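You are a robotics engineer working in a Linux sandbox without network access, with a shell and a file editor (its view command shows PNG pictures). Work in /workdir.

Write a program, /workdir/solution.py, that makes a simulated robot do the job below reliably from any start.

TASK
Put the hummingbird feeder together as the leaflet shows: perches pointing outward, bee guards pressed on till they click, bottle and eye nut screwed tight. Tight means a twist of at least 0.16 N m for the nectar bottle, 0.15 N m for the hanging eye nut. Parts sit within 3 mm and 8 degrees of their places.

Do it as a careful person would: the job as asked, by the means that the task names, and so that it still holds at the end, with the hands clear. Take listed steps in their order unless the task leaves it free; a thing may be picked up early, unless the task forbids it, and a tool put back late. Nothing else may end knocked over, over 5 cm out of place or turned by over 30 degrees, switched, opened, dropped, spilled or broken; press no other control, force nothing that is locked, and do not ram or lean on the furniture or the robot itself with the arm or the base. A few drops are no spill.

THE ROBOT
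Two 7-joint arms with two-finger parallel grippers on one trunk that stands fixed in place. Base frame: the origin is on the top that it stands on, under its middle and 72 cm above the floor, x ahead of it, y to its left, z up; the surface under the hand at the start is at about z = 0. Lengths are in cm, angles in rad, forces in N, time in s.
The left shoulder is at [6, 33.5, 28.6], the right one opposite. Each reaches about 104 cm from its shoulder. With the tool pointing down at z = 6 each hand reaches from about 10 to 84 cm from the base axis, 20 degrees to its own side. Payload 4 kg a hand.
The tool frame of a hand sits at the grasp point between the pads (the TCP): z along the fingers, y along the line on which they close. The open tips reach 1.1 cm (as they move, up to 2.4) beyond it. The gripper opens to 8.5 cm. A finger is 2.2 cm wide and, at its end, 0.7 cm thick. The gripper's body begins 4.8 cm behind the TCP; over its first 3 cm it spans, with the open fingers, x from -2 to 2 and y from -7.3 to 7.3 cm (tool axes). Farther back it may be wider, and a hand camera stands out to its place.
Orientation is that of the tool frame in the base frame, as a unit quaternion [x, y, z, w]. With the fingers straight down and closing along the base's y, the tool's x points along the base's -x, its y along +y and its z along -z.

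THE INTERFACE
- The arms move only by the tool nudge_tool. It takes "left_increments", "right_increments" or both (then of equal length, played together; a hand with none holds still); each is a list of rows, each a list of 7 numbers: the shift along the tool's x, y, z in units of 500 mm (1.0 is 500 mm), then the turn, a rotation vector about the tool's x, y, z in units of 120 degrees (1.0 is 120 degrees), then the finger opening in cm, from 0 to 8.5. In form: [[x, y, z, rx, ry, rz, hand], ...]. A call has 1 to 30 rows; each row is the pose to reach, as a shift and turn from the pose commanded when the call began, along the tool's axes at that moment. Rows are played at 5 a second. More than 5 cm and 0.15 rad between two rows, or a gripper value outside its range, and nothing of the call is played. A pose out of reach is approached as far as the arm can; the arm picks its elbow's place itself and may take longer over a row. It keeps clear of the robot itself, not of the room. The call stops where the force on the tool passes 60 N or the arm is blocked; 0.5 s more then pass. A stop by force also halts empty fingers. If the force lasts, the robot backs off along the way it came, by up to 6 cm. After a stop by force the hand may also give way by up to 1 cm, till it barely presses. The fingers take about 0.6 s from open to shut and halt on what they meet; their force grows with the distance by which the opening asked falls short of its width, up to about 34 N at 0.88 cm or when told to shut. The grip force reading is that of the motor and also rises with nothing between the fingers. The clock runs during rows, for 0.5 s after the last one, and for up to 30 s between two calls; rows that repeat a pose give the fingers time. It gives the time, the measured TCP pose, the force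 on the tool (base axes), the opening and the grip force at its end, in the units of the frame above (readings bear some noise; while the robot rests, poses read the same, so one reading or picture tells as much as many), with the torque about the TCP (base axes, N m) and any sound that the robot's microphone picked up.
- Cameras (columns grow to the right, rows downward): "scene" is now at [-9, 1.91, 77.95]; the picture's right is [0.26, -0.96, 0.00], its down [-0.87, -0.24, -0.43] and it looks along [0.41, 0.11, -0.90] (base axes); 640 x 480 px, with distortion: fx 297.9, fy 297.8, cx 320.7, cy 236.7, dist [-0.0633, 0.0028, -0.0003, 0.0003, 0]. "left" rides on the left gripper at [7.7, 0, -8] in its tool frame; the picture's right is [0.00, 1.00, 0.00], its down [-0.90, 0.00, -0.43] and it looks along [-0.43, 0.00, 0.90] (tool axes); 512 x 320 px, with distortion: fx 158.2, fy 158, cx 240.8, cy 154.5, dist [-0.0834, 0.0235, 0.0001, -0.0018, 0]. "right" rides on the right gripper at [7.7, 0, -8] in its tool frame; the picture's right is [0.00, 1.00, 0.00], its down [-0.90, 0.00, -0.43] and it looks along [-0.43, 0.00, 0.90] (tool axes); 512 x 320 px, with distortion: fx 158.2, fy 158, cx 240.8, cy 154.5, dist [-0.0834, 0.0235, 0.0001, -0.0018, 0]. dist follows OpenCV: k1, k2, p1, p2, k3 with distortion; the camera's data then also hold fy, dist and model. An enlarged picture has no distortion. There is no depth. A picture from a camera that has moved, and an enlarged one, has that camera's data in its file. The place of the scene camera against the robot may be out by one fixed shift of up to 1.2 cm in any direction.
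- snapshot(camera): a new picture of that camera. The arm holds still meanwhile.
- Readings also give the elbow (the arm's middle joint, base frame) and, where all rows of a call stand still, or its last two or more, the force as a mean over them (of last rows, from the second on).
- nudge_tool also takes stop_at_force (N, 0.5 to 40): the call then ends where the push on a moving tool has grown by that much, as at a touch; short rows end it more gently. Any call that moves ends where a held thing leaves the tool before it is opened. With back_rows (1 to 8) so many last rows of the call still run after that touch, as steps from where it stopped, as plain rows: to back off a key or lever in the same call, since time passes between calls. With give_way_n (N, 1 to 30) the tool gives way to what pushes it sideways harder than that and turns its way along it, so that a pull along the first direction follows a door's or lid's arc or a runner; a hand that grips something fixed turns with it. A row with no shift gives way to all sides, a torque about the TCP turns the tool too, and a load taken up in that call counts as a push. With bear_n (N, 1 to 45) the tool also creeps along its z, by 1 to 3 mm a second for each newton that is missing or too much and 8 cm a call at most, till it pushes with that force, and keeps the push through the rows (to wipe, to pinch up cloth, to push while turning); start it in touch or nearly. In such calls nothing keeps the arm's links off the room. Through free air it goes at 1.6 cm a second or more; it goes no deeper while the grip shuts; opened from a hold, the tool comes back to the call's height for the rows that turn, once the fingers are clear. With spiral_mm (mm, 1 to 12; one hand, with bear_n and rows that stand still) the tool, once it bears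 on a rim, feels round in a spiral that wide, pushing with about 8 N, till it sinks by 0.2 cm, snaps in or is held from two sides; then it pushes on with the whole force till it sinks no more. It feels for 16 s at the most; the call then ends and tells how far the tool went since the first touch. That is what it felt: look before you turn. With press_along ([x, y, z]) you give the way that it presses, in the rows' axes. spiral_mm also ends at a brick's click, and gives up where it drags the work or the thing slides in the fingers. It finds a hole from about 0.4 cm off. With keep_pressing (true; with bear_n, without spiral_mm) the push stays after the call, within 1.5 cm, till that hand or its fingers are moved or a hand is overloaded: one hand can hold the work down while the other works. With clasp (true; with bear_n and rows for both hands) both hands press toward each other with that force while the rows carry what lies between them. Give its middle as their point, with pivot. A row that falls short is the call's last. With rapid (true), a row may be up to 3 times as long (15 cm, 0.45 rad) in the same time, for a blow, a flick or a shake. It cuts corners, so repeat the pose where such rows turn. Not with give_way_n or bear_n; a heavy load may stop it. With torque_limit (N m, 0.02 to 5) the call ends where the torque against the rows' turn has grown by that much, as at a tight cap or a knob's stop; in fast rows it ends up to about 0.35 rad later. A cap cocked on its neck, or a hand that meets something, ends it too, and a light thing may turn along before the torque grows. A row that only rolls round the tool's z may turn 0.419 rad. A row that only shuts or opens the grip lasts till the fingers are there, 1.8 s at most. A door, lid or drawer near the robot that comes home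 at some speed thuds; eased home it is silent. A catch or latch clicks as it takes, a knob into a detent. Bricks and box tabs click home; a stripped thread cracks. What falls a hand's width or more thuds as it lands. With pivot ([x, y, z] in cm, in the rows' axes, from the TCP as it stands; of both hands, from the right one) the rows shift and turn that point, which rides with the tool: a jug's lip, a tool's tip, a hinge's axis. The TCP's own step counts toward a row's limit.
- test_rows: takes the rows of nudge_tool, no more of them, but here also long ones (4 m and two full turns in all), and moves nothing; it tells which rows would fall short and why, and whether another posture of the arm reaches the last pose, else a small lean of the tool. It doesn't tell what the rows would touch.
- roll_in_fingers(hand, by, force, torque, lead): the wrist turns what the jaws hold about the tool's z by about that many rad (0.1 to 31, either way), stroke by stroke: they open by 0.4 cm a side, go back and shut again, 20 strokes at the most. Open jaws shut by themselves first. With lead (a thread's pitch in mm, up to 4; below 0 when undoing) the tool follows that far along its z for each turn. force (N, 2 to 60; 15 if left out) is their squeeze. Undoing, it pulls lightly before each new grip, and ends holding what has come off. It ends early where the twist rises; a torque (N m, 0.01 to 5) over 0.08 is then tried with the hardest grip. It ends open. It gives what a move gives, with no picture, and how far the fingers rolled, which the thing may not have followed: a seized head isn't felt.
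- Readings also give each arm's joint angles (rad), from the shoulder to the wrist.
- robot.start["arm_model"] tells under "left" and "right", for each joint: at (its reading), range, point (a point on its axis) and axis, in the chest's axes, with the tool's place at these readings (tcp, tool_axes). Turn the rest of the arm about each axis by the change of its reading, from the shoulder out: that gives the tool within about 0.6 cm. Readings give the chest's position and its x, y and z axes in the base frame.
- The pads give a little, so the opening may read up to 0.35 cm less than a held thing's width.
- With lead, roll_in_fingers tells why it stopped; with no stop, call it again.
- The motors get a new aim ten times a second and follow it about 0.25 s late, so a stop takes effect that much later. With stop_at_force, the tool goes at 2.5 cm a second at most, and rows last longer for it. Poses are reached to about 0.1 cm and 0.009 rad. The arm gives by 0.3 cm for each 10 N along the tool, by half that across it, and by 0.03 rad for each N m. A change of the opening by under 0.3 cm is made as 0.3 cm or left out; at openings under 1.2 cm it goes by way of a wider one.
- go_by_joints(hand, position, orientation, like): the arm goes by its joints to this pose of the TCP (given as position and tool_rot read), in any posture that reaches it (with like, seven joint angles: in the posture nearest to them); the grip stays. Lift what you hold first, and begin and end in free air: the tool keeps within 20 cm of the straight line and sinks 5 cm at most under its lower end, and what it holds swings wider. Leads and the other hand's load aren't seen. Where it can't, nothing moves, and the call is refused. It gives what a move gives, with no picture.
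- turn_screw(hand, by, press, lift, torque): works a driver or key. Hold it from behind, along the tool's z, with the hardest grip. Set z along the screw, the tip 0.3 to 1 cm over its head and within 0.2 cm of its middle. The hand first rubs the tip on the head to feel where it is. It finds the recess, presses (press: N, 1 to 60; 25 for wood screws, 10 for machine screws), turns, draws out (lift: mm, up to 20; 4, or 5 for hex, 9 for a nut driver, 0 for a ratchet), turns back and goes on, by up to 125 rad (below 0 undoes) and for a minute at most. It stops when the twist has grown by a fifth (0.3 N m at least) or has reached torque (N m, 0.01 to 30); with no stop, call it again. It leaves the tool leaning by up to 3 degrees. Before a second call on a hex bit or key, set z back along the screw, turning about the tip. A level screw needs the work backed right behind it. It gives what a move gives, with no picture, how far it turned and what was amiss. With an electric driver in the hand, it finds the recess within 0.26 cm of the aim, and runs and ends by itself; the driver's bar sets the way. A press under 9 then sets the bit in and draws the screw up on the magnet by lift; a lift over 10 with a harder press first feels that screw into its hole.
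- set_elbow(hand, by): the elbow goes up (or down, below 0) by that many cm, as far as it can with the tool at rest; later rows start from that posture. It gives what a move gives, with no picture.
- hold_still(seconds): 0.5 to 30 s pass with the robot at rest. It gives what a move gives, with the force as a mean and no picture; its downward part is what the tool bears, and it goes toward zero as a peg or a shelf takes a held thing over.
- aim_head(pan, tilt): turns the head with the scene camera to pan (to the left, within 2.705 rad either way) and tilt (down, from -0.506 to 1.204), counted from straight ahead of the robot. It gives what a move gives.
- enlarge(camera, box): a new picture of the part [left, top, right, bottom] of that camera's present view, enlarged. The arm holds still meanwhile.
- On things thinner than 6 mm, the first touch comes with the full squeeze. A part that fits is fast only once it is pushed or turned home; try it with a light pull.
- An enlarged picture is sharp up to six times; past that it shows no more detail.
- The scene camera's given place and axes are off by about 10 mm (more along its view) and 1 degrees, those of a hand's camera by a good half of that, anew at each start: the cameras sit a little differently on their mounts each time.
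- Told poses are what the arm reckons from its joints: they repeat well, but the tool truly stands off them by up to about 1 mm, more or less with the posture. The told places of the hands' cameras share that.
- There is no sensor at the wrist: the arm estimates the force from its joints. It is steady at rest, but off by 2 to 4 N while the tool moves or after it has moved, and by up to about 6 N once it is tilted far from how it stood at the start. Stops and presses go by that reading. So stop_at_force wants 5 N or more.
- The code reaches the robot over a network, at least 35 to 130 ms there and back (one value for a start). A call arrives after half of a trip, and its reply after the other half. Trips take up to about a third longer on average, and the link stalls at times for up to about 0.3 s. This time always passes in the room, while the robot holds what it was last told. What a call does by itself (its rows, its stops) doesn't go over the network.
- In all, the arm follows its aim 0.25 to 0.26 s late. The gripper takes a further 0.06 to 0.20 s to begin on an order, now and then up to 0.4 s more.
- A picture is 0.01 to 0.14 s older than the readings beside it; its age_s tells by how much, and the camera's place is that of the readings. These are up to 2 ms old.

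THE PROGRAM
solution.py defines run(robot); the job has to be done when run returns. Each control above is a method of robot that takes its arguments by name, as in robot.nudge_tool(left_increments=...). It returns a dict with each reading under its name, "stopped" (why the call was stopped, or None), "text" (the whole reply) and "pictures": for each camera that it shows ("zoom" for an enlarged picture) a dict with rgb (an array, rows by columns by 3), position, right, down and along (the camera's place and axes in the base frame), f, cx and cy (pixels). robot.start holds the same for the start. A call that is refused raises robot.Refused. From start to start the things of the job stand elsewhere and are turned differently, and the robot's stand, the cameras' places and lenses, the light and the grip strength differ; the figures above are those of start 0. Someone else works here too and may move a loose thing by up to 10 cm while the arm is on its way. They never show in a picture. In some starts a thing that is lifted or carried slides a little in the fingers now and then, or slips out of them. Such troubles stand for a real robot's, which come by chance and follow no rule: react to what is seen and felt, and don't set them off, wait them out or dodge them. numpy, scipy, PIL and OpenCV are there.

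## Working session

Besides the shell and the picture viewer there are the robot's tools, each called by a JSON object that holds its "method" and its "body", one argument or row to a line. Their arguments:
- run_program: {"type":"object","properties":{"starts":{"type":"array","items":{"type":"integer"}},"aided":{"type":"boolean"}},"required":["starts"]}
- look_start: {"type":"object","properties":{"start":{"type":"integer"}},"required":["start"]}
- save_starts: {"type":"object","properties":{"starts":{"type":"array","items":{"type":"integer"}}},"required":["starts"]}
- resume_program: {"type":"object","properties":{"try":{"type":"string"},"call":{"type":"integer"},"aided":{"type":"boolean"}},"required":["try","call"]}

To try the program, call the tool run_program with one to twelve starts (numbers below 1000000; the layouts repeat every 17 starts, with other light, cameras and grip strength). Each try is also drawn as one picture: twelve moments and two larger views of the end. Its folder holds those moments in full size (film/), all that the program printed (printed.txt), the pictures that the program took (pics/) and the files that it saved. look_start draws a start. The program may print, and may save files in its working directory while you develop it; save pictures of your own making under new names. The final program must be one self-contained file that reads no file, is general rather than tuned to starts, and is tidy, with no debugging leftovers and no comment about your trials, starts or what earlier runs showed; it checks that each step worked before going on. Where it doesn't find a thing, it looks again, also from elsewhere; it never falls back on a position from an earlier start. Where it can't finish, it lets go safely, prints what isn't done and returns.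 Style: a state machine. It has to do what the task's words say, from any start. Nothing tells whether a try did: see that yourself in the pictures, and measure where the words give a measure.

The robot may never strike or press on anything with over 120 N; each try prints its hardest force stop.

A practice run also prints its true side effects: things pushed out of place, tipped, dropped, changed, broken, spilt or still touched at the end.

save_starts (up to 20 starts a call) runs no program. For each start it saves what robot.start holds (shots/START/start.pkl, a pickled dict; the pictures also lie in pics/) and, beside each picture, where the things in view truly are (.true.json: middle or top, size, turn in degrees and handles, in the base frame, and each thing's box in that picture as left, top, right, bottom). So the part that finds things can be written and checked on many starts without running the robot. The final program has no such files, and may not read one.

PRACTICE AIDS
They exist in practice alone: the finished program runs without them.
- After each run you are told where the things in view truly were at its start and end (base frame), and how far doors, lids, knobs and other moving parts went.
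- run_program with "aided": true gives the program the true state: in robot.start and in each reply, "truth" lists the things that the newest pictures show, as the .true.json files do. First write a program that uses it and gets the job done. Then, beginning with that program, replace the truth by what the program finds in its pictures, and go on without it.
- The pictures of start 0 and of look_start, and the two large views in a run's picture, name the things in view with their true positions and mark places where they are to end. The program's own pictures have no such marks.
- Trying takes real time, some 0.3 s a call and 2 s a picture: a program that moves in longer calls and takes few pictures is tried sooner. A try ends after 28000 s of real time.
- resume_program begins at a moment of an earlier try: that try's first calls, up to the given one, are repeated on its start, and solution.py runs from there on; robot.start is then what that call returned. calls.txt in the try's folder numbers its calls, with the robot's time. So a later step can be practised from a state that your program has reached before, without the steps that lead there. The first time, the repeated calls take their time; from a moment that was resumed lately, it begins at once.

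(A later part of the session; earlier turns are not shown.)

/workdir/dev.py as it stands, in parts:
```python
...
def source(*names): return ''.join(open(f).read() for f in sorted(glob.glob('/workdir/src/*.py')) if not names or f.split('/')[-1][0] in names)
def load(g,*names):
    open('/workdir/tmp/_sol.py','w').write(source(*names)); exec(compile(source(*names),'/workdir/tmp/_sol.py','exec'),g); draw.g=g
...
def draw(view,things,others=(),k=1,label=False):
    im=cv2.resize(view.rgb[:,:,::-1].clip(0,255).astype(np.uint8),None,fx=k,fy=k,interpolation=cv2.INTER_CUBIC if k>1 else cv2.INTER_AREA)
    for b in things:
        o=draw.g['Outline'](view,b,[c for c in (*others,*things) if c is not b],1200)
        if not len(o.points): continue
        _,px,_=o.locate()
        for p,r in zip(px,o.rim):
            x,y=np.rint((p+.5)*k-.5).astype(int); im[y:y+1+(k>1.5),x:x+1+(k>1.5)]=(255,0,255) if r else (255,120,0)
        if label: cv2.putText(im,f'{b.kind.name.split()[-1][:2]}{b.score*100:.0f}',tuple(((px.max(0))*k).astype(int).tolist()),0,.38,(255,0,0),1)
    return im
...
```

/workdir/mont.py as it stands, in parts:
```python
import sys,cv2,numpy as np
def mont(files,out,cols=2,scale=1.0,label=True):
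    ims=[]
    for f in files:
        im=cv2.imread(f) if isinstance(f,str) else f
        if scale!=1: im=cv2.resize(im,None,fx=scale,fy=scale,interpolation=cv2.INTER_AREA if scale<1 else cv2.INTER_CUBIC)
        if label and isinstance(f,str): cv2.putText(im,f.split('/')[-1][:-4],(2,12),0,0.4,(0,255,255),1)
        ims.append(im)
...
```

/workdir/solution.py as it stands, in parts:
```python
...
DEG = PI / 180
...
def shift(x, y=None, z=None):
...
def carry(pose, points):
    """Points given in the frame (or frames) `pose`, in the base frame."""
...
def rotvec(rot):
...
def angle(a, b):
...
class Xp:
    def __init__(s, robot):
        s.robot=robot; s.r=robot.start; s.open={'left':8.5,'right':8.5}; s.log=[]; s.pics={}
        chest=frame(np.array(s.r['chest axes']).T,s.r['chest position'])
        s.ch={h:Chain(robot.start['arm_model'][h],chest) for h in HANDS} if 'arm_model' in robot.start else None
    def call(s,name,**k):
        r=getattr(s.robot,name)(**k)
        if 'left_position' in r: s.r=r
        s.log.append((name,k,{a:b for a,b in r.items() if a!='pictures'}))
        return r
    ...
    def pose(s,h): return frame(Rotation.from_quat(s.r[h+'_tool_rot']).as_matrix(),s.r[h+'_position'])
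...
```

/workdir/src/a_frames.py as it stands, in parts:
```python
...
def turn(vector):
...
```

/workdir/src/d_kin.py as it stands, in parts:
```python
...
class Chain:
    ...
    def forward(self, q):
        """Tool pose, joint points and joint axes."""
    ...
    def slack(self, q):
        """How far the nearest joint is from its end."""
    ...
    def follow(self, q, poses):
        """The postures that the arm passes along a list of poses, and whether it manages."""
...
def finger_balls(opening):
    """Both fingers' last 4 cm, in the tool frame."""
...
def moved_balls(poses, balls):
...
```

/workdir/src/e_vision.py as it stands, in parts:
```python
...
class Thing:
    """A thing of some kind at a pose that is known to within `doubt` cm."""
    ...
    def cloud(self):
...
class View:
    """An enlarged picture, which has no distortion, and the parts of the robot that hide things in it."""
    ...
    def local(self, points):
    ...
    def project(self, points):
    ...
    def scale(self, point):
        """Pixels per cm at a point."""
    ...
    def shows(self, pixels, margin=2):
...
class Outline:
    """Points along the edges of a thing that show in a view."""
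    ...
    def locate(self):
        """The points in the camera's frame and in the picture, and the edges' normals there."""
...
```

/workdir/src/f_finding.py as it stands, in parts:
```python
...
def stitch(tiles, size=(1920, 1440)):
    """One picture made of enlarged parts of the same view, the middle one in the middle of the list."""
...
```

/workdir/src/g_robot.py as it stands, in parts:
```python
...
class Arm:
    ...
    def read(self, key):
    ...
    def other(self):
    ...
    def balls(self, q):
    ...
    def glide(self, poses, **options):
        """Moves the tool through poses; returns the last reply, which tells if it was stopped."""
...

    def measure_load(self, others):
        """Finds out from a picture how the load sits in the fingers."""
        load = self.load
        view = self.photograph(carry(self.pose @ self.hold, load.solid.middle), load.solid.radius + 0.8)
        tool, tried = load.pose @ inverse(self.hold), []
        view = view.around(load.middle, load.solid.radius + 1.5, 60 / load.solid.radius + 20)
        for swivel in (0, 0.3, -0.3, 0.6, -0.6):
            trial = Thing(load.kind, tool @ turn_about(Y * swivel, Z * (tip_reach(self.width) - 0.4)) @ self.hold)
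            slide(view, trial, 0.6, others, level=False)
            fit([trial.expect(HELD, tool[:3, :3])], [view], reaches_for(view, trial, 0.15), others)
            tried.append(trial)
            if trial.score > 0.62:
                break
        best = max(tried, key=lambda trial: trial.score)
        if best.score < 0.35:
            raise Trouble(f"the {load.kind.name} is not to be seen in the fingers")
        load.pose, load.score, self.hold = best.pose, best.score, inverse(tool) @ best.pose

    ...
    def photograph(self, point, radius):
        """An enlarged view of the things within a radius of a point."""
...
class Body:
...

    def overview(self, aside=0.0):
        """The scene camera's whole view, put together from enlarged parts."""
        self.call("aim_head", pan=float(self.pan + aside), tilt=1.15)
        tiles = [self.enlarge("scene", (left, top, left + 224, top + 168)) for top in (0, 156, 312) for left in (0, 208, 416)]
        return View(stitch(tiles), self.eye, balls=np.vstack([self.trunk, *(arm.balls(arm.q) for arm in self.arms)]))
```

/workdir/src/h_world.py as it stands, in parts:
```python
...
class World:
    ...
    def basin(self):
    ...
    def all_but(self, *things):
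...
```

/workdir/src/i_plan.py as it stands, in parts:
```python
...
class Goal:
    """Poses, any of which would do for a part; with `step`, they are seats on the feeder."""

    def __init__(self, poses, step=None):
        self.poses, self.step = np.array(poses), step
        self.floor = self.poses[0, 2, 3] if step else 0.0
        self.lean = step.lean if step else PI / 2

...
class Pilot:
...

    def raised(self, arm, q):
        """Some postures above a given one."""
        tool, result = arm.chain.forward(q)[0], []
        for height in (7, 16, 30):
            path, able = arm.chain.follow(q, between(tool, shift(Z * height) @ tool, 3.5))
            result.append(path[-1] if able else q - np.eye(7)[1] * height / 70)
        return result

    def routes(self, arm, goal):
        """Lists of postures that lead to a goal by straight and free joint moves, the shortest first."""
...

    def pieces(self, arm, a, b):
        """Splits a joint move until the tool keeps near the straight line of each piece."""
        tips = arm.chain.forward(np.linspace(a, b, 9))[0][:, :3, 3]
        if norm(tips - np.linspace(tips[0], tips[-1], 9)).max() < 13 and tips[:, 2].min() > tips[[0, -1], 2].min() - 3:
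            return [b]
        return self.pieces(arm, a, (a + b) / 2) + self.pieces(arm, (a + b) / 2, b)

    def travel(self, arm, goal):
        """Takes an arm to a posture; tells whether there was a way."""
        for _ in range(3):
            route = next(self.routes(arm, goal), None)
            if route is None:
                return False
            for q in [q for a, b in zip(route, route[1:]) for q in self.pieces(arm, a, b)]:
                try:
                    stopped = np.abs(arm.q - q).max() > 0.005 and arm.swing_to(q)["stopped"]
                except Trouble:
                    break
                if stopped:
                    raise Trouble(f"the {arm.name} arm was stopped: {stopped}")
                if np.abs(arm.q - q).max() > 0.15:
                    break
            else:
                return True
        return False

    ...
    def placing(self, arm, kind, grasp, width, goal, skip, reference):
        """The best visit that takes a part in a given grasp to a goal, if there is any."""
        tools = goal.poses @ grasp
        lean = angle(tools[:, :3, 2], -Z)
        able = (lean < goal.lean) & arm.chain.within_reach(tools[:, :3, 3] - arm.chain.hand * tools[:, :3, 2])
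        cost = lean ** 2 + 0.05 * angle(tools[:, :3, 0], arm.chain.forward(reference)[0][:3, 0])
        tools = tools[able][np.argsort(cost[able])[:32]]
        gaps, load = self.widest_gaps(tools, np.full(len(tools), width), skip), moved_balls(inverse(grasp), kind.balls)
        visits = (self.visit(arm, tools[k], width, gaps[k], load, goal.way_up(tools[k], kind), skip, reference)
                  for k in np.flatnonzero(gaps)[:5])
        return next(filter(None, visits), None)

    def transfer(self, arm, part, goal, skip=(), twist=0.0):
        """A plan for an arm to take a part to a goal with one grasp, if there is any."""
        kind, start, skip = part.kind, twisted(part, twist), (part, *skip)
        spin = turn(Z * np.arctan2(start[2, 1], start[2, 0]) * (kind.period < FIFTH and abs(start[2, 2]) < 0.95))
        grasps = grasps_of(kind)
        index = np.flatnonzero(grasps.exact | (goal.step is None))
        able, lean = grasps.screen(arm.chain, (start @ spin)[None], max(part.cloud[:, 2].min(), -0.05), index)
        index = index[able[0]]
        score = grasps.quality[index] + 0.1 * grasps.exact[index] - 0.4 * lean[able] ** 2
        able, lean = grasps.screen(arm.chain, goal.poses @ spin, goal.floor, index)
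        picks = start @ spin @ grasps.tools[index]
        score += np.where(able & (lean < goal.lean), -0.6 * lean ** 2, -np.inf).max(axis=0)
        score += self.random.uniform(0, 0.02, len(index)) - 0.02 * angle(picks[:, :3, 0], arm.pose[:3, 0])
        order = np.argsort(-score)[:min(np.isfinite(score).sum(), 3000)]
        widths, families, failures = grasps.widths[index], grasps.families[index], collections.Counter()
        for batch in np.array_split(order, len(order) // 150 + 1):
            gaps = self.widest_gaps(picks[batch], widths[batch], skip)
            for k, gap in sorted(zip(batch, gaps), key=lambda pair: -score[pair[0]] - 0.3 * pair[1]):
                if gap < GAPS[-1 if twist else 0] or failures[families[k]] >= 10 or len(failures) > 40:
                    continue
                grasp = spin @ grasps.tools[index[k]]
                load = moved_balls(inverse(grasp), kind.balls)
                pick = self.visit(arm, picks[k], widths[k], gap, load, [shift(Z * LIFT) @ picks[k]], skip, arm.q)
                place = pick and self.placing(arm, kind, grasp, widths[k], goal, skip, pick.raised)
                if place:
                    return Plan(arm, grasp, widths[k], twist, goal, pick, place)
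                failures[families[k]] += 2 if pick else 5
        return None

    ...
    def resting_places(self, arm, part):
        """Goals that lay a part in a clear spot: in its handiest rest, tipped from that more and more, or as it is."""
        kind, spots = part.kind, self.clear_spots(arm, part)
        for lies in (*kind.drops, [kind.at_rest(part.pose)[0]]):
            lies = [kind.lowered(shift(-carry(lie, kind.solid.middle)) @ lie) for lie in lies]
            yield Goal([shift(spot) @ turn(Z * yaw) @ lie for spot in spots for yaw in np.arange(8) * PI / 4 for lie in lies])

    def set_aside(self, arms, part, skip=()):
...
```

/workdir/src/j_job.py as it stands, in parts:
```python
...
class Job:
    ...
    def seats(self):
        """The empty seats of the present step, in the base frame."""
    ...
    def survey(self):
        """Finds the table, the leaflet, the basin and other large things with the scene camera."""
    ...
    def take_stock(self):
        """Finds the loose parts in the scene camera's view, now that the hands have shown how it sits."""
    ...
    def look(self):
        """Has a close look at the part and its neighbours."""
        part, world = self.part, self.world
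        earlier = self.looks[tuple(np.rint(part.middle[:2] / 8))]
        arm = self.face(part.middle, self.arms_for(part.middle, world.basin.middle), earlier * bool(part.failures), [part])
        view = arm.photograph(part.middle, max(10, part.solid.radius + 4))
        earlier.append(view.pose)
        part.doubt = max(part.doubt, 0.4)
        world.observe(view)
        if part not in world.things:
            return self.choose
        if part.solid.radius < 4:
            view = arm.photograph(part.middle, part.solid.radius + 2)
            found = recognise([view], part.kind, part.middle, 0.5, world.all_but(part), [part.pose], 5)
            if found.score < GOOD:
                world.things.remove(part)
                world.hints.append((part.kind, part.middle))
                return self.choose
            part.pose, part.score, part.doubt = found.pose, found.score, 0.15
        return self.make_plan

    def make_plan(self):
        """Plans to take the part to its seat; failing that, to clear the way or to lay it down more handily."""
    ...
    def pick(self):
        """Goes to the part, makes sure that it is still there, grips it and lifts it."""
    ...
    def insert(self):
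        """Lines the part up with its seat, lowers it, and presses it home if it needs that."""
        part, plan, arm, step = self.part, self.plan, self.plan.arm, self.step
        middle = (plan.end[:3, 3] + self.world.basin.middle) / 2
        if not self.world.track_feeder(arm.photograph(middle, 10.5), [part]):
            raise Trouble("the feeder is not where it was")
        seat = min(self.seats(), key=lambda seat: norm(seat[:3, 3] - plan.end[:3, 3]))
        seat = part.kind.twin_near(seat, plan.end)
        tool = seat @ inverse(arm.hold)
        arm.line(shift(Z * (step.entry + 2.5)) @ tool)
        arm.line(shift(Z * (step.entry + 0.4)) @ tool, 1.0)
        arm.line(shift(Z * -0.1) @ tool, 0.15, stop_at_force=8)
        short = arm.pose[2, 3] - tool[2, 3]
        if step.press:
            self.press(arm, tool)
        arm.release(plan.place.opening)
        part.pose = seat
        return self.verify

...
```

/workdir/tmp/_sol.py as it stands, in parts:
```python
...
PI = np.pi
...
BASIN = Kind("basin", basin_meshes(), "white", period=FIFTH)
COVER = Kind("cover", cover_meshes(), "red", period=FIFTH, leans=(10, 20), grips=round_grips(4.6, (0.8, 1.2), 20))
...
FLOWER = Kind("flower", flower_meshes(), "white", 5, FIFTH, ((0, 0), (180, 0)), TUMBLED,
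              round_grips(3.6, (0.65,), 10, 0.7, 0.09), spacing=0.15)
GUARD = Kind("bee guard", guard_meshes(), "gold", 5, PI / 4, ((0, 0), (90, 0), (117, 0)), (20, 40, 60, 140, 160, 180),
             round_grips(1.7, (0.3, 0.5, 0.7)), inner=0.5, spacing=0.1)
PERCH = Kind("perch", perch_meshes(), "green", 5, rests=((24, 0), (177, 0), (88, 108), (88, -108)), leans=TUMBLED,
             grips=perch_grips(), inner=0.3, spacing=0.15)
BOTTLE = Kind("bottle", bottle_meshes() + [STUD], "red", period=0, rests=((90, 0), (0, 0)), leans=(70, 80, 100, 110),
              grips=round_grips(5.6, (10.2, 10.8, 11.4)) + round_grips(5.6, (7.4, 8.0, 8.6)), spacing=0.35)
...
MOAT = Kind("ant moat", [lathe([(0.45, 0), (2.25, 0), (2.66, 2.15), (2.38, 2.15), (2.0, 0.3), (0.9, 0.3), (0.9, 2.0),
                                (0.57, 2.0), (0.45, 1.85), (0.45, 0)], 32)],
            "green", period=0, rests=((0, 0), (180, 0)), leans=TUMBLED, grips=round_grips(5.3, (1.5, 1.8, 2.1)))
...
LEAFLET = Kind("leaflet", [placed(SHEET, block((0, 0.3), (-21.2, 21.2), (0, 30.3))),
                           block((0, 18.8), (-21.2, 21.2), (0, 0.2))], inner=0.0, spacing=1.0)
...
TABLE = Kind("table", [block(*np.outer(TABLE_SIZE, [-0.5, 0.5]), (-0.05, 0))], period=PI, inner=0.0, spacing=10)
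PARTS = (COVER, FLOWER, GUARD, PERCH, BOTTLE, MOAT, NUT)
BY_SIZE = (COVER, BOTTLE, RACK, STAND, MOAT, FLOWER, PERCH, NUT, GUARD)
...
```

```bash
cd /workdir; cat > tmp/devtail.py <<'E'


# ================================================================ DEV HARNESS
import time, pickle, io, sys, traceback, base64, zlib
np.set_printoptions(precision=2,suppress=True,linewidth=200)
KINDS={k.name:k for k in (*BY_SIZE,BASIN,LEAFLET,TABLE)}
class Pk(pickle.Pickler):
    def persistent_id(s,o):
        if isinstance(o,Kind): return ('kind',o.name)
        if isinstance(o,Step): return ('step',o.kind.name)
        if isinstance(o,Solid):
            for k in KINDS.values():
                if k.solid is o: return ('solid',k.name)
        if isinstance(o,(Spy,View)): return ('none',0)
        if isinstance(o,type) and o.__name__ in ('Job','Body','Arm','World','Pilot','Thing','Eye','Chain','Plan','Goal','Visit'): return ('cls',o.__name__)
class Up(pickle.Unpickler):
    def persistent_load(s,p):
        t,n=p
        return {'kind':lambda:KINDS[n],'solid':lambda:KINDS[n].solid,'step':lambda:[x for x in STEPS if x.kind.name==n][0],'none':lambda:None,'cls':lambda:globals()[n]}[t]()
def dumps(job):
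    job.body.reading={k:v for k,v in job.body.reading.items() if k not in('pictures','arm_model','truth')}
    f=io.BytesIO(); Pk(f).dump(job); return f.getvalue()
def loads(b): return Up(io.BytesIO(b)).load()
class D: job=None; pending=[]; out=None; n=0; log=[]; cps=[]; draw=True
def say(*a):
    print(*[f'{x:.2f}' if isinstance(x,(float,np.floating)) else x for x in a],file=D.out); D.out.flush()
def overlay(view,things):
    im=view.rgb[:,:,::-1].clip(0,255).astype(np.uint8).copy()
    for b in things:
        if view.local(b.middle)[2]<2 or not view.shows(view.project(b.middle),-b.solid.radius*view.scale(b.middle)): continue
        o=Outline(view,b,[c for c in things if c is not b],500)
        if not len(o.points): continue
        px=o.locate()[1]
        for (x,y),r in zip(np.rint(px).astype(int),o.rim): im[y,x]=(255,0,255) if r else (255,120,0)
        cv2.putText(im,f'{b.kind.name.split()[-1][:2]}{b.score*100:.0f}',tuple(np.clip(px.max(0),10,view.size-[35,3]).astype(int).tolist()),0,.38,(255,0,0),1)
    return im
def flush():
    while D.pending and D.draw:
        n,v=D.pending.pop(0); j=D.job
        try:
            im=overlay(v,j.world.all_but()+[a.load for a in j.body.arms if a.load]+([j.world.table] if j.world.table and not v.screens else []))
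            cv2.putText(im,f'{n} {D.state}',(2,12),0,.4,(0,255,255),1); cv2.imwrite(f'v{n:04d}.jpg',im)
        except Exception as e: say('overlay',repr(e))
class Spy:
    def __init__(s,robot): s._r=robot; s.start=robot.start; s.Refused=robot.Refused
    def __getattr__(s,name):
        def f(**k):
            flush()
            try: r=getattr(s._r,name)(**k)
            except s.Refused as e:
                say('  REFUSED',name,str(e)[:300]); D.log.append((D.n,name,k,str(e))); raise
            D.n+=1
            D.log.append((D.n,name,k,{a:({c:{x:y for x,y in p.items() if x!='rgb'} for c,p in b.items()} if a=='pictures' else b) for a,b in r.items() if a!='truth'}))
            extra={a:b for a,b in r.items() if not a.startswith(('left_','right_','left j','right j','chest','head','stopped in')) and a not in('time','text','pictures','stopped','truth')}
            if name!='enlarge' and (r['stopped'] or extra): say('  ',D.n,name,(r['stopped'] or '')[:110],str(extra)[:400] if extra else '')
            return r
        return f
def after(cls,name,fn):
    old=getattr(cls,name)
    def new(*a,**k):
        t=time.process_time(); r=old(*a,**k); fn(r,time.process_time()-t,*a,**k); return r
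    setattr(cls,name,new)
def p6(T): return np.r_[T[:3,3],rotvec(T[:3,:3])/DEG]
def att(T): return f'{T[:3,3]} tilt {np.arccos(np.clip(T[2,2],-1,1))/DEG:.0f}'
after(Arm,'photograph',lambda r,t,*a:D.pending.append((D.n,r)))
after(Body,'overview',lambda r,t,*a:D.pending.append((D.n,r)))
after(Pilot,'transfer',lambda r,t,s,arm,part,goal,skip=(),twist=0:say('   transfer',arm.name,'seat' if goal.step else 'aside',len(skip),twist,t,
      r and f'lean {angle(r.pick.tool[:3,2],-Z)/DEG:.0f}>{angle(r.place.tool[:3,2],-Z)/DEG:.0f} w {r.width} open {r.pick.opening:.1f} {r.place.opening:.1f} to {att(r.end)}'))
def wrapd(cls,name,get,label):
    old=getattr(cls,name)
    def new(*a,**k):
        A=get(*a).copy(); r=old(*a,**k); B=get(*a); say('  ',D.n,name,r,label(A,B,*a)); return r
    setattr(cls,name,new)
dl=lambda A,B:np.r_[B[:3,3]-A[:3,3],rotvec(B[:3,:3]@A[:3,:3].T)/DEG]
wrapd(World,'track',lambda s,v,t,*a:t.pose,lambda A,B,s,v,t,*a:f'{dl(A,B)} z {t.cloud[:,2].min():.2f} s {t.score:.2f}')
wrapd(World,'track_feeder',lambda s,*a:s.basin.pose,lambda A,B,s,*a:f'{dl(A,B)} z {B[2,3]:.2f} s {np.array([t.score for t in s.feeder[:2]])}')
wrapd(Arm,'measure_load',lambda s,*a:s.hold,lambda A,B,s,*a:f'{dl(A,B)} s {s.load.score:.2f} w {s.read("grip_width")} y {carry(B,s.load.solid.middle)[1]:.2f}')
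def state_line(j,name):
    flush(); D.state=name
    D.cps.append((D.n,name,dumps(j)))
    p=j.part
    say(f'[{len(D.cps)-1}] #{D.n} t={j.body.reading["time"]:.0f} cpu={time.process_time():.0f} {name}',f'{p.kind.name} {att(p.pose)} s {p.score:.2f}' if p and name in('look','make_plan') else '')
def save():
    pickle.dump((D.log,D.cps),open('log.pkl','wb'))
def devrun(j,state):
    while state:
        state_line(j,state.__name__)
        if state.__name__=='choose': save()
        try: state=state()
        except Trouble as e:
            say('TROUBLE',e); print('Trouble:',e)
            j.troubles+=1
            state=j.recover if j.troubles<12 else j.give_up
        if hasattr(D,'stop') and state and D.stop(j,state.__name__): break
    state_line(j,'end')
RESUME=None
def setup(job): pass
def run(robot):
    D.out=open('log.txt','w'); spy=Spy(robot)
    try:
        if RESUME:
            D.n,name,b=RESUME; job=D.job=loads(zlib.decompress(base64.b64decode(b))); job.body.robot=spy; job.body.reading.update(robot.start)
        else:
            job=D.job=Job(spy); name='survey'
        setup(job); devrun(job,getattr(job,name))
    except Exception:
        say(traceback.format_exc()); print(traceback.format_exc()[-600:])
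    save()
E
cat > build.py <<'E'
"""build.py [final] [extra files...] [resume RUN CP]"""
import sys,pickle,base64,zlib
from dev import source
a=sys.argv[1:]; s=source()
if 'final' not in a:
    s+=open('tmp/devtail.py').read()
    for f in a:
        if f.endswith('.py'): s+='\n'+open(f).read()
    if 'resume' in a:
        i=a.index('resume'); n,name,b=pickle.load(open(f'runs/{a[i+1]}/log.pkl','rb'))[1][int(a[i+2])]
        s+=f'\nRESUME=({n},{name!r},{base64.b64encode(zlib.compress(b))!r})\n'; print('resume at call',n,name)
compile(s,'solution.py','exec'); open('solution.py','w').write(s); print(len(s.splitlines()),'lines')
E
cat > tmp/x1.py <<'E'
def setup(job):
    job.todo=[(st,se) for st in STEPS[:4] for se in st.seats[:2]]
def press(self,arm,tool):
    for k in range(10):
        say('    press dz',arm.pose[2,3]-tool[2,3],'F',arm.read('contact_force'),'w',arm.read('grip_width'))
        if arm.read('contact_force')[2]>30: break
        arm.glide([shift(Z*-0.15)@arm.pose]*3)
    arm.photograph(arm.load.middle*0+carry(arm.pose@arm.hold,[0,0,0]),3)
Job.press=press
E
python build.py tmp/x1.py
cat > tmp/o1.py <<'E'
# offline planner test on a surveyed scene
import sys; sys.path.insert(0,'.')
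from dev import *
exec(compile(source()+open('tmp/devtail.py').read(),'sol','exec'))
D.out=sys.stdout
s=int(sys.argv[1])
T=pickle.load(open(f'runs/008_start{s}/pics.pkl','rb'))['tiles']
class R:
    Refused=KeyError
    start=pickle.load(open(f'shots/{s%17}/start.pkl','rb'))
job=Job(R); job.body.reading.update(T[0]['reading'])
job.body.overview=lambda a:View(stitch(T),job.body.eye,balls=np.vstack([job.body.trunk,*(a.balls(a.q) for a in job.body.arms)]))
t=time.time(); job.survey(); print(time.time()-t)
for th in job.world.all_but(): th.doubt=.15
job.take_stock(); print(time.time()-t)
for th in job.world.all_but(): th.doubt=.15
for k in PARTS:
    t=time.time(); g=grasps_of(k); print(k.name,len(g.tools),len(set(g.families)),time.time()-t)
for st in STEPS:
    job.todo=[(st,se) for se in st.seats]
    for p in job.world.of(st.kind):
        job.part=p; job.errand=False; print(p.kind.name,att(p.pose)); r=job.make_plan(); print('  ->',r.__name__,job.part.kind.name)
        if r.__name__=='pick':
            t=time.time(); ro=next(job.pilot.routes(job.plan.arm,job.plan.pick.backed),None); print('  route',ro and len(ro),round(time.time()-t,2))
    if st.kind in (COVER,FLOWER,GUARD,PERCH,BOTTLE,MOAT): job.world.feeder+=[Thing(st.kind,job.world.basin.pose@se) for se in st.seats]
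    job.world.things=[x for x in job.world.things if x.kind is not st.kind]
E
python tmp/o1.py 18
```

```text
2259 lines
9.986832618713379
16.58145761489868
cover 3712 340 4.627420663833618
flower 19620 360 1.276829481124878
bee guard 32256 576 2.0400776863098145
perch 9088 326 4.981635570526123
bottle 32624 708 4.199046850204468
ant moat 24048 432 1.7532424926757812
eye nut 11296 216 0.7263786792755127
cover [40.41 36.3   0.1 ] tilt 0
  -> look perch
flower [ 19.09 -23.07   0.9 ] tilt 180
   transfer left seat 0 0 0.01 None
   transfer right seat 0 0 0.01 None
   transfer left seat 18 0 0.01 None
   transfer right seat 18 0 0.01 None
   transfer left aside 0 0 0.01 None
   transfer right aside 0 0 0.01 None
   transfer left aside 0 0 0.01 None
   transfer right aside 0 0 0.01 None
   transfer left aside 0 0 0.01 None
   transfer right aside 0 0 0.01 None
   transfer left aside 0 0 0.01 None
   transfer right aside 0 0 0.01 None
   transfer left aside 0 0 0.01 None
   transfer right aside 0 0 0.01 None
   transfer left aside 18 0 0.01 None
   transfer right aside 18 0 0.01 None
   transfer left aside 18 0 0.01 None
   transfer right aside 18 0 0.01 None
   transfer left aside 18 0 0.01 None
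   transfer right aside 18 0 0.01 None
   transfer left aside 18 0 0.01 None
   transfer right aside 18 0 0.01 None
   transfer left aside 18 0 0.01 None
   transfer right aside 18 0 0.01 None
  -> choose flower
flower [ 23.2  -38.08   0.9 ] tilt 180
   transfer left seat 0 0 0.01 None
   transfer right seat 0 0 0.01 None
   transfer left seat 18 0 0.01 None
   transfer right seat 18 0 0.01 None
   transfer left aside 0 0 0.01 None
   transfer right aside 0 0 0.01 None
   transfer left aside 0 0 0.01 None
   transfer right aside 0 0 0.01 None
   transfer left aside 0 0 0.01 None
   transfer right aside 0 0 0.01 None
   transfer left aside 0 0 0.01 None
   transfer right aside 0 0 0.01 None
   transfer left aside 0 0 0.01 None
   transfer right aside 0 0 0.01 None
   transfer left aside 18 0 0.01 None
   transfer right aside 18 0 0.01 None
   transfer left aside 18 0 0.01 None
   transfer right aside 18 0 0.01 None
   transfer left aside 18 0 0.01 None
   transfer right aside 18 0 0.01 None
   transfer left aside 18 0 0.01 None
   transfer right aside 18 0 0.01 None
   transfer left aside 18 0 0.01 None
   transfer right aside 18 0 0.01 None
  -> choose flower
flower [ 12.45 -14.15   0.  ] tilt 0
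   transfer left seat 0 0 0.25 lean 0>0 w 3.6 open 5.4 5.4 to [33.55 20.74  2.36] tilt 0
  -> pick flower
  route 2 0.16
flower [ 46.66 -27.79   0.9 ] tilt 180
   transfer right seat 0 0 0.01 None
   transfer left seat 0 0 0.01 None
   transfer right seat 18 0 0.01 None
   transfer left seat 18 0 0.01 None
   transfer right aside 0 0 0.01 None
   transfer left aside 0 0 0.01 None
   transfer right aside 0 0 0.01 None
   transfer left aside 0 0 0.01 None
   transfer right aside 0 0 0.01 None
   transfer left aside 0 0 0.01 None
   transfer right aside 0 0 0.01 None
   transfer left aside 0 0 0.01 None
   transfer right aside 0 0 0.01 None
   transfer left aside 0 0 0.01 None
   transfer right aside 18 0 0.01 None
   transfer left aside 18 0 0.01 None
   transfer right aside 18 0 0.01 None
   transfer left aside 18 0 0.01 None
   transfer right aside 18 0 0.01 None
   transfer left aside 18 0 0.01 None
   transfer right aside 18 0 0.01 None
   transfer left aside 18 0 0.01 None
   transfer right aside 18 0 0.01 None
   transfer left aside 18 0 0.01 None
  -> choose flower
flower [61.65 -0.06  0.9 ] tilt 180
   transfer left seat 0 0 0.01 None
   transfer right seat 0 0 0.01 None
   transfer left seat 18 0 0.01 None
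   transfer right seat 18 0 0.01 None
   transfer left aside 0 0 0.01 None
   transfer right aside 0 0 0.01 None
   transfer left aside 0 0 0.01 None
   transfer right aside 0 0 0.01 None
   transfer left aside 0 0 0.01 None
   transfer right aside 0 0 0.01 None
   transfer left aside 0 0 0.01 None
   transfer right aside 0 0 0.01 None
   transfer left aside 0 0 0.01 None
   transfer right aside 0 0 0.01 None
   transfer left aside 18 0 0.01 None
   transfer right aside 18 0 0.01 None
   transfer left aside 18 0 0.01 None
   transfer right aside 18 0 0.00 None
   transfer left aside 18 0 0.00 None
   transfer right aside 18 0 0.01 None
   transfer left aside 18 0 0.01 None
   transfer right aside 18 0 0.01 None
   transfer left aside 18 0 0.01 None
   transfer right aside 18 0 0.01 None
  -> choose flower
bee guard [ 26.58 -28.13   0.85] tilt 90
   transfer left seat 0 0 0.02 None
   transfer right seat 0 0 0.02 None
   transfer left seat 13 0 0.03 None
   transfer right seat 13 0 0.02 None
   transfer left aside 0 0 0.02 None
   transfer right aside 0 0 0.02 None
   transfer left aside 0 0 0.36 lean 10>68 w 1.7 open 3.5 3.5 to [52.88 -8.88  0.18] tilt 12
  -> pick bee guard
  route 2 0.17
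bee guard [ 33.33 -35.38   0.85] tilt 90
   transfer right seat 0 0 0.02 None
   transfer left seat 0 0 0.02 None
   transfer right seat 13 0 0.02 None
   transfer left seat 13 0 0.02 None
   transfer right aside 0 0 0.02 None
   transfer left aside 0 0 0.02 None
   transfer right aside 0 0 0.16 None
   transfer left aside 0 0 0.03 None
   transfer right aside 0 0 0.35 lean 0>66 w 1.7 open 3.5 3.5 to [ 53.   -17.67   0.35] tilt 24
  -> pick bee guard
  route 2 0.14
bee guard [ 31.37 -21.6    1.15] tilt 117
   transfer left seat 0 0 0.02 None
   transfer right seat 0 0 0.02 None
   transfer left seat 13 0 0.02 None
   transfer right seat 13 0 0.02 None
   transfer left aside 0 0 0.02 None
   transfer right aside 0 0 0.02 None
   transfer left aside 0 0 0.04 None
   transfer right aside 0 0 0.03 None
   transfer left aside 0 0 0.03 None
   transfer right aside 0 0 0.04 None
   transfer left aside 0 0 0.30 lean 3>3 w 1.7 open 3.5 3.5 to [56.7  -6.19  1.15] tilt 117
  -> pick bee guard
  route 2 0.2
bee guard [36.24 -5.51  0.85] tilt 90
   transfer left seat 0 0 0.02 None
   transfer right seat 0 0 0.02 None
   transfer left seat 13 0 0.03 None
   transfer right seat 13 0 0.02 None
   transfer left aside 0 0 0.02 None
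   transfer right aside 0 0 0.03 None
   transfer left aside 0 0 0.30 lean 70>8 w 1.7 open 2.8 3.5 to [53.   -9.17  0.18] tilt 12
  -> pick bee guard
  route 3 0.19
bee guard [9.26 2.3  0.85] tilt 90
   transfer left seat 0 0 0.02 None
   transfer right seat 0 0 0.02 None
   transfer left seat 13 0 0.02 None
   transfer right seat 13 0 0.02 None
   transfer left aside 0 0 0.02 None
   transfer right aside 0 0 0.02 None
   transfer left aside 0 0 0.35 lean 10>68 w 1.7 open 3.5 3.5 to [52.88 -8.88  0.18] tilt 12
  -> pick bee guard
  route None 1.72
perch [34.9  49.34  1.29] tilt 24
   transfer left seat 0 0 0.20 lean 14>10 w 1.24 open 3.0 3.0 to [25.95 23.39  1.8 ] tilt 0
  -> pick perch
  route 2 0.17
perch [30.79 35.96  1.29] tilt 24
   transfer left seat 0 0 0.23 lean 14>10 w 1.24 open 3.0 3.0 to [35.53 23.57  1.81] tilt 0
  -> pick perch
  route 2 0.19
perch [48.69 26.42  1.29] tilt 24
   transfer left seat 0 0 0.22 lean 14>10 w 1.24 open 3.0 3.0 to [38.65 14.51  1.81] tilt 0
  -> pick perch
  route 2 0.15
perch [16.82 31.23  1.29] tilt 24
   transfer right seat 0 0 0.30 lean 16>40 w 1.24 open 3.0 3.0 to [25.95 23.39  1.8 ] tilt 0
  -> pick perch
  route 2 0.16
perch [38.52 29.83  1.29] tilt 24
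   transfer left seat 0 0 1.44 lean 14>10 w 1.24 open 3.0 3.0 to [31.    8.74  1.8 ] tilt 0
  -> pick perch
  route 2 0.15
bottle [34.48 -8.94  2.84] tilt 90
   transfer left seat 0 0 0.39 lean 30>60 w 5.6 open 7.4 7.4 to [30.86 16.89  2.  ] tilt 0
  -> pick bottle
  route 3 0.19
ant moat [47.77  5.1   0.  ] tilt 0
   transfer left seat 0 0 0.37 lean 0>0 w 5.3 open 7.1 7.1 to [30.85 16.88 15.35] tilt 0
  -> pick ant moat
  route 2 0.18
eye nut [  8.25 -23.25   1.49] tilt 109
   transfer left seat 0 0 0.00 None
   transfer right seat 0 0 0.00 None
   transfer left seat 1 0 0.00 None
   transfer right seat 1 0 0.00 None
   transfer left aside 0 0 0.18 None
   transfer right aside 0 0 0.15 None
   transfer left aside 0 0 0.88 None
   transfer right aside 0 0 0.67 None
   transfer left aside 0 0 0.72 lean 19>66 w 2.37 open 4.2 4.2 to [46.42 -0.58  0.48] tilt 24
  -> pick eye nut
  route 2 0.25
```

```bash
cd /workdir; cat > ed.py <<'E'
def sub(f,a,b,n=1):
    import glob
    f=glob.glob(f'/workdir/src/{f}_*.py')[0] if len(f)==1 else f
    s=open(f).read(); assert s.count(a)>=1,(f,a); open(f,'w').write(s.replace(a,b,n))
def between(f,a,b,new):
    import glob
    f=glob.glob(f'/workdir/src/{f}_*.py')[0] if len(f)==1 else f
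    s=open(f).read(); i=s.index(a); j=s.index(b,i+1) if b else len(s); open(f,'w').write(s[:i]+new+s[j:])
E
python - <<'E'
from ed import *
sub('i','''    def __init__(self, poses, step=None):
        self.poses, self.step = np.array(poses), step
''','''    def __init__(self, poses, step=None, costs=0.0):
        self.poses, self.step, self.costs = np.array(poses), step, costs + np.zeros(len(poses))
''')
sub('i','cost = lean ** 2 + 0.05 *','able &= moved_balls(tools, finger_balls(width))[..., 2].min(axis=1) > goal.floor + 0.45\n        cost = 0.6 * lean ** 3 + goal.costs + 0.03 *')
sub('i','- 0.4 * lean[able] ** 2','- 0.1 * lean[able] - 0.4 * lean[able] ** 3')
sub('i','-0.6 * lean ** 2, -np.inf)','-0.1 * lean - 0.6 * lean ** 3 - goal.costs[:, None], -np.inf)')
sub('i','''            yield Goal([shift(spot) @ turn(Z * yaw) @ lie for spot in spots for yaw in np.arange(8) * PI / 4 for lie in lies])
''','''            poses = np.array([shift(spot) @ turn(Z * yaw) @ lie for spot in spots for yaw in np.arange(8) * PI / 4 for lie in lies])
            yield Goal([*poses, *shift(Z * 0.7) @ poses], costs=np.repeat([0, 0.35], len(poses)))
''')
between('i','    def raised(','    def pieces(','''    def escapes(self, arm, q):
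        """A posture, and some others above and behind it."""
        tool, result = arm.chain.forward(q)[0], [q]
        for height, back in ((7, 0), (0, 12), (14, 5), (30, 0)):
            path, able = arm.chain.follow(q, between(tool, shift(Z * height) @ tool @ shift(0, 0, -back), 3.5))
            result.append(path[-1] if able else q - np.eye(7)[1] * (height + back / 3) / 70)
        return result

    def routes(self, arm, goal):
        """Lists of postures that lead to a goal by straight and free joint moves, the shortest first."""
        load = [moved_balls(arm.hold, arm.load.kind.balls)] if arm.load else []
        ends = np.array([arm.q, goal])

        def room(q):
            return self.room(arm, q, arm.width, load, limit=MARGIN + 0.1, other=arm.other.q)

        tight, tips = room(ends), arm.chain.forward(ends)[0][:, :3, 3]
        nodes = [*self.escapes(arm, ends[0]), *self.escapes(arm, ends[1])]
        middle = (nodes[4] + nodes[9]) / 2
        detours = [np.r_[middle[0], PARK[1:6], middle[6]], *(middle + self.random.normal(0, 0.35, (14, 7)))]
        nodes += [q for q in detours if arm.chain.slack(q) > 0.1]

        @functools.lru_cache(None)
        def free(a, b):
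            q = np.linspace(nodes[a], nodes[b], int(np.abs(nodes[b] - nodes[a]).max() / 0.025) + 2)
            away = cdist(arm.chain.forward(q)[0][:, :3, 3], tips)
            need = np.minimum((tight - 0.25 + 0.2 * np.maximum(away - 4, 0)).min(axis=1), MARGIN)
            return all((room(q[part]) >= need[part]).all() for part in (np.s_[::6], np.s_[:]))

        chains = [list(dict.fromkeys([0, a, *via, b, 5])) for a in range(5) for b in range(5, 10)
                  for via in [[], *([k] for k in range(10, len(nodes)))]]
        chains.sort(key=lambda chain: sum(0.3 + np.abs(nodes[b] - nodes[a]).max() for a, b in zip(chain, chain[1:])))
        return ([nodes[k] for k in chain] for chain in chains
                if free(chain[-2], 5) and all(map(free, chain, chain[1:])))

''')
E
python tmp/o1.py 18 | grep -v 'None$' | tail -50; python build.py tmp/x1.py
```

```text
  -> pick bee guard
  route 2 0.22
bee guard [ 33.33 -35.38   0.85] tilt 90
   transfer right aside 0 0 0.45 lean 0>66 w 1.7 open 3.5 3.5 to [ 53.   -17.67   0.35] tilt 24
  -> pick bee guard
  route 2 0.22
bee guard [ 31.37 -21.6    1.15] tilt 117
   transfer left aside 0 0 0.48 lean 57>48 w 1.7 open 3.5 3.5 to [53.   -5.83  0.88] tilt 12
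  -> pick bee guard
  route 2 0.25
bee guard [36.24 -5.51  0.85] tilt 90
   transfer left aside 0 0 0.33 lean 60>30 w 1.7 open 2.8 3.5 to [44.  -6.   0.7] tilt 0
  -> pick bee guard
  route 2 0.23
bee guard [9.26 2.3  0.85] tilt 90
   transfer right aside 0 0 0.35 lean 60>30 w 1.7 open 3.5 3.5 to [53.  -9.   0.7] tilt 0
  -> pick bee guard
  route 2 0.36
perch [34.9  49.34  1.29] tilt 24
   transfer left seat 0 0 0.24 lean 14>10 w 1.24 open 3.0 3.0 to [25.95 23.39  1.8 ] tilt 0
  -> pick perch
  route 2 0.27
perch [30.79 35.96  1.29] tilt 24
   transfer left seat 0 0 0.17 lean 14>10 w 1.24 open 3.0 3.0 to [35.53 23.57  1.81] tilt 0
  -> pick perch
  route 2 0.21
perch [48.69 26.42  1.29] tilt 24
   transfer left seat 0 0 0.20 lean 14>10 w 1.24 open 3.0 3.0 to [38.65 14.51  1.81] tilt 0
  -> pick perch
  route 2 0.2
perch [16.82 31.23  1.29] tilt 24
   transfer right seat 0 0 0.38 lean 16>40 w 1.24 open 3.0 3.0 to [25.95 23.39  1.8 ] tilt 0
  -> pick perch
  route 2 0.22
perch [38.52 29.83  1.29] tilt 24
   transfer left seat 0 0 1.93 lean 14>10 w 1.24 open 3.0 3.0 to [31.    8.74  1.8 ] tilt 0
  -> pick perch
  route 2 0.2
bottle [34.48 -8.94  2.84] tilt 90
   transfer left seat 0 0 0.51 lean 30>60 w 5.6 open 7.4 7.4 to [30.86 16.89  2.  ] tilt 0
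  -> pick bottle
  route 2 0.27
ant moat [47.77  5.1   0.  ] tilt 0
   transfer left seat 0 0 0.42 lean 0>0 w 5.3 open 7.1 7.1 to [30.85 16.88 15.35] tilt 0
  -> pick ant moat
  route 2 0.2
eye nut [  8.25 -23.25   1.49] tilt 109
   transfer left aside 0 0 2.06 lean 19>66 w 2.37 open 4.2 4.2 to [49.42 -0.58  0.48] tilt 24
  -> pick eye nut
  route 2 0.26
2262 lines
```

{"method": "run_program", "body": {
  "starts": [35,40,42]
}}

```text
start 35: the program ran to its end; ended at 110 s after 39 calls; force stops 0; side effects: none; picture: runs/009_start35/film.png
truly, at the start (base frame, cm): feeder basin middle [29.0, 16.6, 2.0], turned -89.0 degrees; basin cover middle [38.5, 36.4, 0.7], turned 161.0 degrees; feeder flower middle [20.8, -36.3, 0.5], turned -106.0 degrees; feeder perch middle [32.9, 50.7, 0.7], turned 99.0 degrees; feeder flower middle [10.9, -13.3, 0.5], turned -49.0 degrees; feeder perch middle [14.2, 32.2, 0.7], turned 147.0 degrees; feeder flower middle [58.3, 0.6, 0.5], turned 148.0 degrees; feeder perch middle [47.9, 27.0, 0.7], turned 21.0 degrees; feeder flower middle [43.4, -26.2, 0.5], turned -180.0 degrees; feeder perch middle [36.9, 28.7, 0.9], turned -69.0 degrees; feeder flower middle [17.1, -21.7, 0.5], turned -30.0 degrees; feeder perch middle [29.3, 37.4, 0.7], turned 77.0 degrees; ant moat middle [45.1, 5.5, 1.1], turned 88.0 degrees; bee guard middle [8.3, 3.7, 0.8], turned 172.0 degrees; bee guard middle [34.4, -4.0, 0.8], turned 62.0 degrees; bee guard middle [28.7, -20.3, 0.8], turned -73.0 degrees
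truly, at the end (base frame, cm): feeder basin middle [29.0, 16.6, 2.0], turned -89.0 degrees; basin cover middle [38.5, 36.4, 0.7], turned 161.0 degrees; feeder flower middle [20.8, -36.3, 0.5], turned -106.0 degrees; feeder perch middle [32.9, 50.7, 0.7], turned 99.0 degrees; feeder flower middle [10.9, -13.3, 0.5], turned -49.0 degrees; feeder perch middle [14.2, 32.2, 0.7], turned 147.0 degrees; feeder flower middle [58.3, 0.6, 0.5], turned 148.0 degrees; feeder perch middle [47.9, 27.0, 0.7], turned 21.0 degrees; feeder flower middle [43.4, -26.2, 0.5], turned -180.0 degrees; feeder perch middle [36.9, 28.7, 0.9], turned -69.0 degrees; feeder flower middle [17.1, -21.7, 0.5], turned -30.0 degrees; feeder perch middle [29.3, 37.4, 0.7], turned 77.0 degrees; ant moat middle [45.1, 5.5, 1.1], turned 88.0 degrees; bee guard middle [8.3, 3.7, 0.8], turned 172.0 degrees; bee guard middle [34.4, -4.0, 0.8], turned 62.0 degrees; bee guard middle [28.7, -20.3, 0.8], turned -73.0 degrees
 calibrate
    self.world.observe(arm.photograph(thing.middle, max(thing.solid.radius + 3, 11)), (COVER, BOTTLE, RACK, STAND, MOAT))
    ~~~~~~~~~~~~~~~~~~^^^^^^^^^^^^^^^^^^^^^^^^^^^^^^^^^^^^^^^^^^^^^^^^^^^^^^^^^^^^^^^^^^^^^^^^^^^^^^^^^^^^^^^^^^^^^^^^^^^
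  File "solution.py", line 1493, in observe
    new = recognise([view], kind, old.middle, old.doubt + 0.4, self.all_but(), [old.pose] * (old.solid.radius > 4), 3)
                                                                               ~~~~~~~~~~~^~~~~~~~~~~~~~~~~~~~~~~~
TypeError: can't multiply sequence by non-int of type 'numpy.bool'

start 40: the program ran to its end; ended at 115 s after 43 calls; force stops 0; side effects: none; picture: runs/009_start40/film.png
truly, at the start (base frame, cm): feeder basin middle [28.4, 18.5, 2.0], turned -91.0 degrees; basin cover middle [37.7, 55.6, 0.7], turned 90.0 degrees; feeder flower middle [23.2, -24.0, 0.5], turned -67.0 degrees; feeder perch middle [29.3, 37.4, 1.1], turned 71.0 degrees; feeder flower middle [14.5, 26.5, 0.5], turned -160.0 degrees; feeder perch middle [17.3, 14.9, 0.7], turned -23.0 degrees; feeder flower middle [36.3, 1.7, 0.5], turned -164.0 degrees; feeder flower middle [28.4, -34.0, 0.5], turned 162.0 degrees; feeder perch middle [36.9, 40.0, 0.7], turned 123.0 degrees; feeder flower middle [48.8, -14.2, 0.5], turned -73.0 degrees; feeder perch middle [21.2, 51.0, 1.6], turned -40.0 degrees; ant moat middle [42.4, 18.4, 1.1], turned -145.0 degrees; bee guard middle [30.9, 29.5, 0.8], turned 167.0 degrees; bee guard middle [31.8, 6.7, 0.8], turned 170.0 degrees; bee guard middle [16.6, -19.7, 0.8], turned -48.0 degrees; bee guard middle [21.8, -3.9, 0.8], turned -163.0 degrees
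truly, at the end (base frame, cm): feeder basin middle [28.4, 18.5, 2.0], turned -91.0 degrees; basin cover middle [37.7, 55.6, 0.7], turned 90.0 degrees; feeder flower middle [23.2, -24.0, 0.5], turned -67.0 degrees; feeder perch middle [29.3, 37.4, 1.1], turned 71.0 degrees; feeder flower middle [14.5, 26.5, 0.5], turned -160.0 degrees; feeder perch middle [17.3, 14.9, 0.7], turned -23.0 degrees; feeder flower middle [36.3, 1.7, 0.5], turned -164.0 degrees; feeder perch middle [13.4, 62.7, 0.7], turned 129.0 degrees; feeder flower middle [28.4, -34.0, 0.5], turned 162.0 degrees; feeder perch middle [36.9, 40.0, 0.7], turned 123.0 degrees; feeder flower middle [48.8, -14.2, 0.5], turned -73.0 degrees; feeder perch middle [21.2, 51.0, 1.6], turned -40.0 degrees; ant moat middle [42.4, 18.4, 1.1], turned -145.0 degrees; bee guard middle [30.9, 29.5, 0.8], turned 167.0 degrees; bee guard middle [31.8, 6.7, 0.8], turned 170.0 degrees; bee guard middle [16.6, -19.7, 0.8], turned -48.0 degrees
 calibrate
    self.world.observe(arm.photograph(thing.middle, max(thing.solid.radius + 3, 11)), (COVER, BOTTLE, RACK, STAND, MOAT))
    ~~~~~~~~~~~~~~~~~~^^^^^^^^^^^^^^^^^^^^^^^^^^^^^^^^^^^^^^^^^^^^^^^^^^^^^^^^^^^^^^^^^^^^^^^^^^^^^^^^^^^^^^^^^^^^^^^^^^^
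  File "solution.py", line 1493, in observe
    new = recognise([view], kind, old.middle, old.doubt + 0.4, self.all_but(), [old.pose] * (old.solid.radius > 4), 3)
                                                                               ~~~~~~~~~~~^~~~~~~~~~~~~~~~~~~~~~~~
TypeError: can't multiply sequence by non-int of type 'numpy.bool'

start 42: the program ran to its end; ended at 115 s after 43 calls; force stops 0; side effects: none; picture: runs/009_start42/film.png
truly, at the start (base frame, cm): feeder basin middle [51.4, 6.5, 2.0], turned 180.0 degrees; basin cover middle [92.9, -1.4, 0.7], turned 5.0 degrees; feeder flower middle [37.1, 7.4, 0.5], turned 39.0 degrees; feeder perch middle [66.3, 4.9, 0.7], turned 150.0 degrees; feeder flower middle [51.6, 24.0, 0.5], turned 61.0 degrees; feeder perch middle [66.1, 25.4, 0.7], turned -51.0 degrees; feeder flower middle [45.5, 28.2, 0.5], turned -93.0 degrees; feeder perch middle [61.3, -7.0, 0.7], turned 59.0 degrees; feeder flower middle [32.0, -16.6, 0.5], turned -118.0 degrees; feeder perch middle [77.3, -1.2, 0.7], turned -122.0 degrees; feeder flower middle [13.1, 12.5, 0.5], turned 156.0 degrees; feeder perch middle [102.2, 14.3, 0.7], turned 76.0 degrees; ant moat middle [28.3, 1.2, 1.1], turned -45.0 degrees; bee guard middle [64.9, 15.6, 0.8], turned 104.0 degrees; bee guard middle [30.5, -6.1, 0.8], turned 23.0 degrees; bee guard middle [34.7, -3.0, 0.8], turned -55.0 degrees
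truly, at the end (base frame, cm): feeder basin middle [51.4, 6.5, 2.0], turned 180.0 degrees; basin cover middle [92.9, -1.4, 0.7], turned 5.0 degrees; feeder flower middle [37.1, 7.4, 0.5], turned 39.0 degrees; feeder perch middle [66.3, 4.9, 0.7], turned 150.0 degrees; feeder flower middle [51.6, 24.0, 0.5], turned 61.0 degrees; feeder perch middle [66.1, 25.4, 0.7], turned -51.0 degrees; feeder flower middle [45.5, 28.2, 0.5], turned -93.0 degrees; feeder perch middle [61.3, -7.0, 0.7], turned 59.0 degrees; feeder flower middle [32.0, -16.6, 0.5], turned -118.0 degrees; feeder perch middle [77.3, -1.2, 0.7], turned -122.0 degrees; feeder flower middle [13.1, 12.5, 0.5], turned 156.0 degrees; feeder perch middle [102.2, 14.3, 0.7], turned 76.0 degrees; ant moat middle [28.3, 1.2, 1.1], turned -45.0 degrees; bee guard middle [64.9, 15.6, 0.8], turned 104.0 degrees; bee guard middle [30.5, -6.1, 0.8], turned 23.0 degrees; bee guard middle [34.7, -3.0, 0.8], turned -55.0 degrees
 calibrate
    self.world.observe(arm.photograph(thing.middle, max(thing.solid.radius + 3, 11)), (COVER, BOTTLE, RACK, STAND, MOAT))
    ~~~~~~~~~~~~~~~~~~^^^^^^^^^^^^^^^^^^^^^^^^^^^^^^^^^^^^^^^^^^^^^^^^^^^^^^^^^^^^^^^^^^^^^^^^^^^^^^^^^^^^^^^^^^^^^^^^^^^
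  File "solution.py", line 1493, in observe
    new = recognise([view], kind, old.middle, old.doubt + 0.4, self.all_but(), [old.pose] * (old.solid.radius > 4), 3)
                                                                               ~~~~~~~~~~~^~~~~~~~~~~~~~~~~~~~~~~~
TypeError: can't multiply sequence by non-int of type 'numpy.bool'
```

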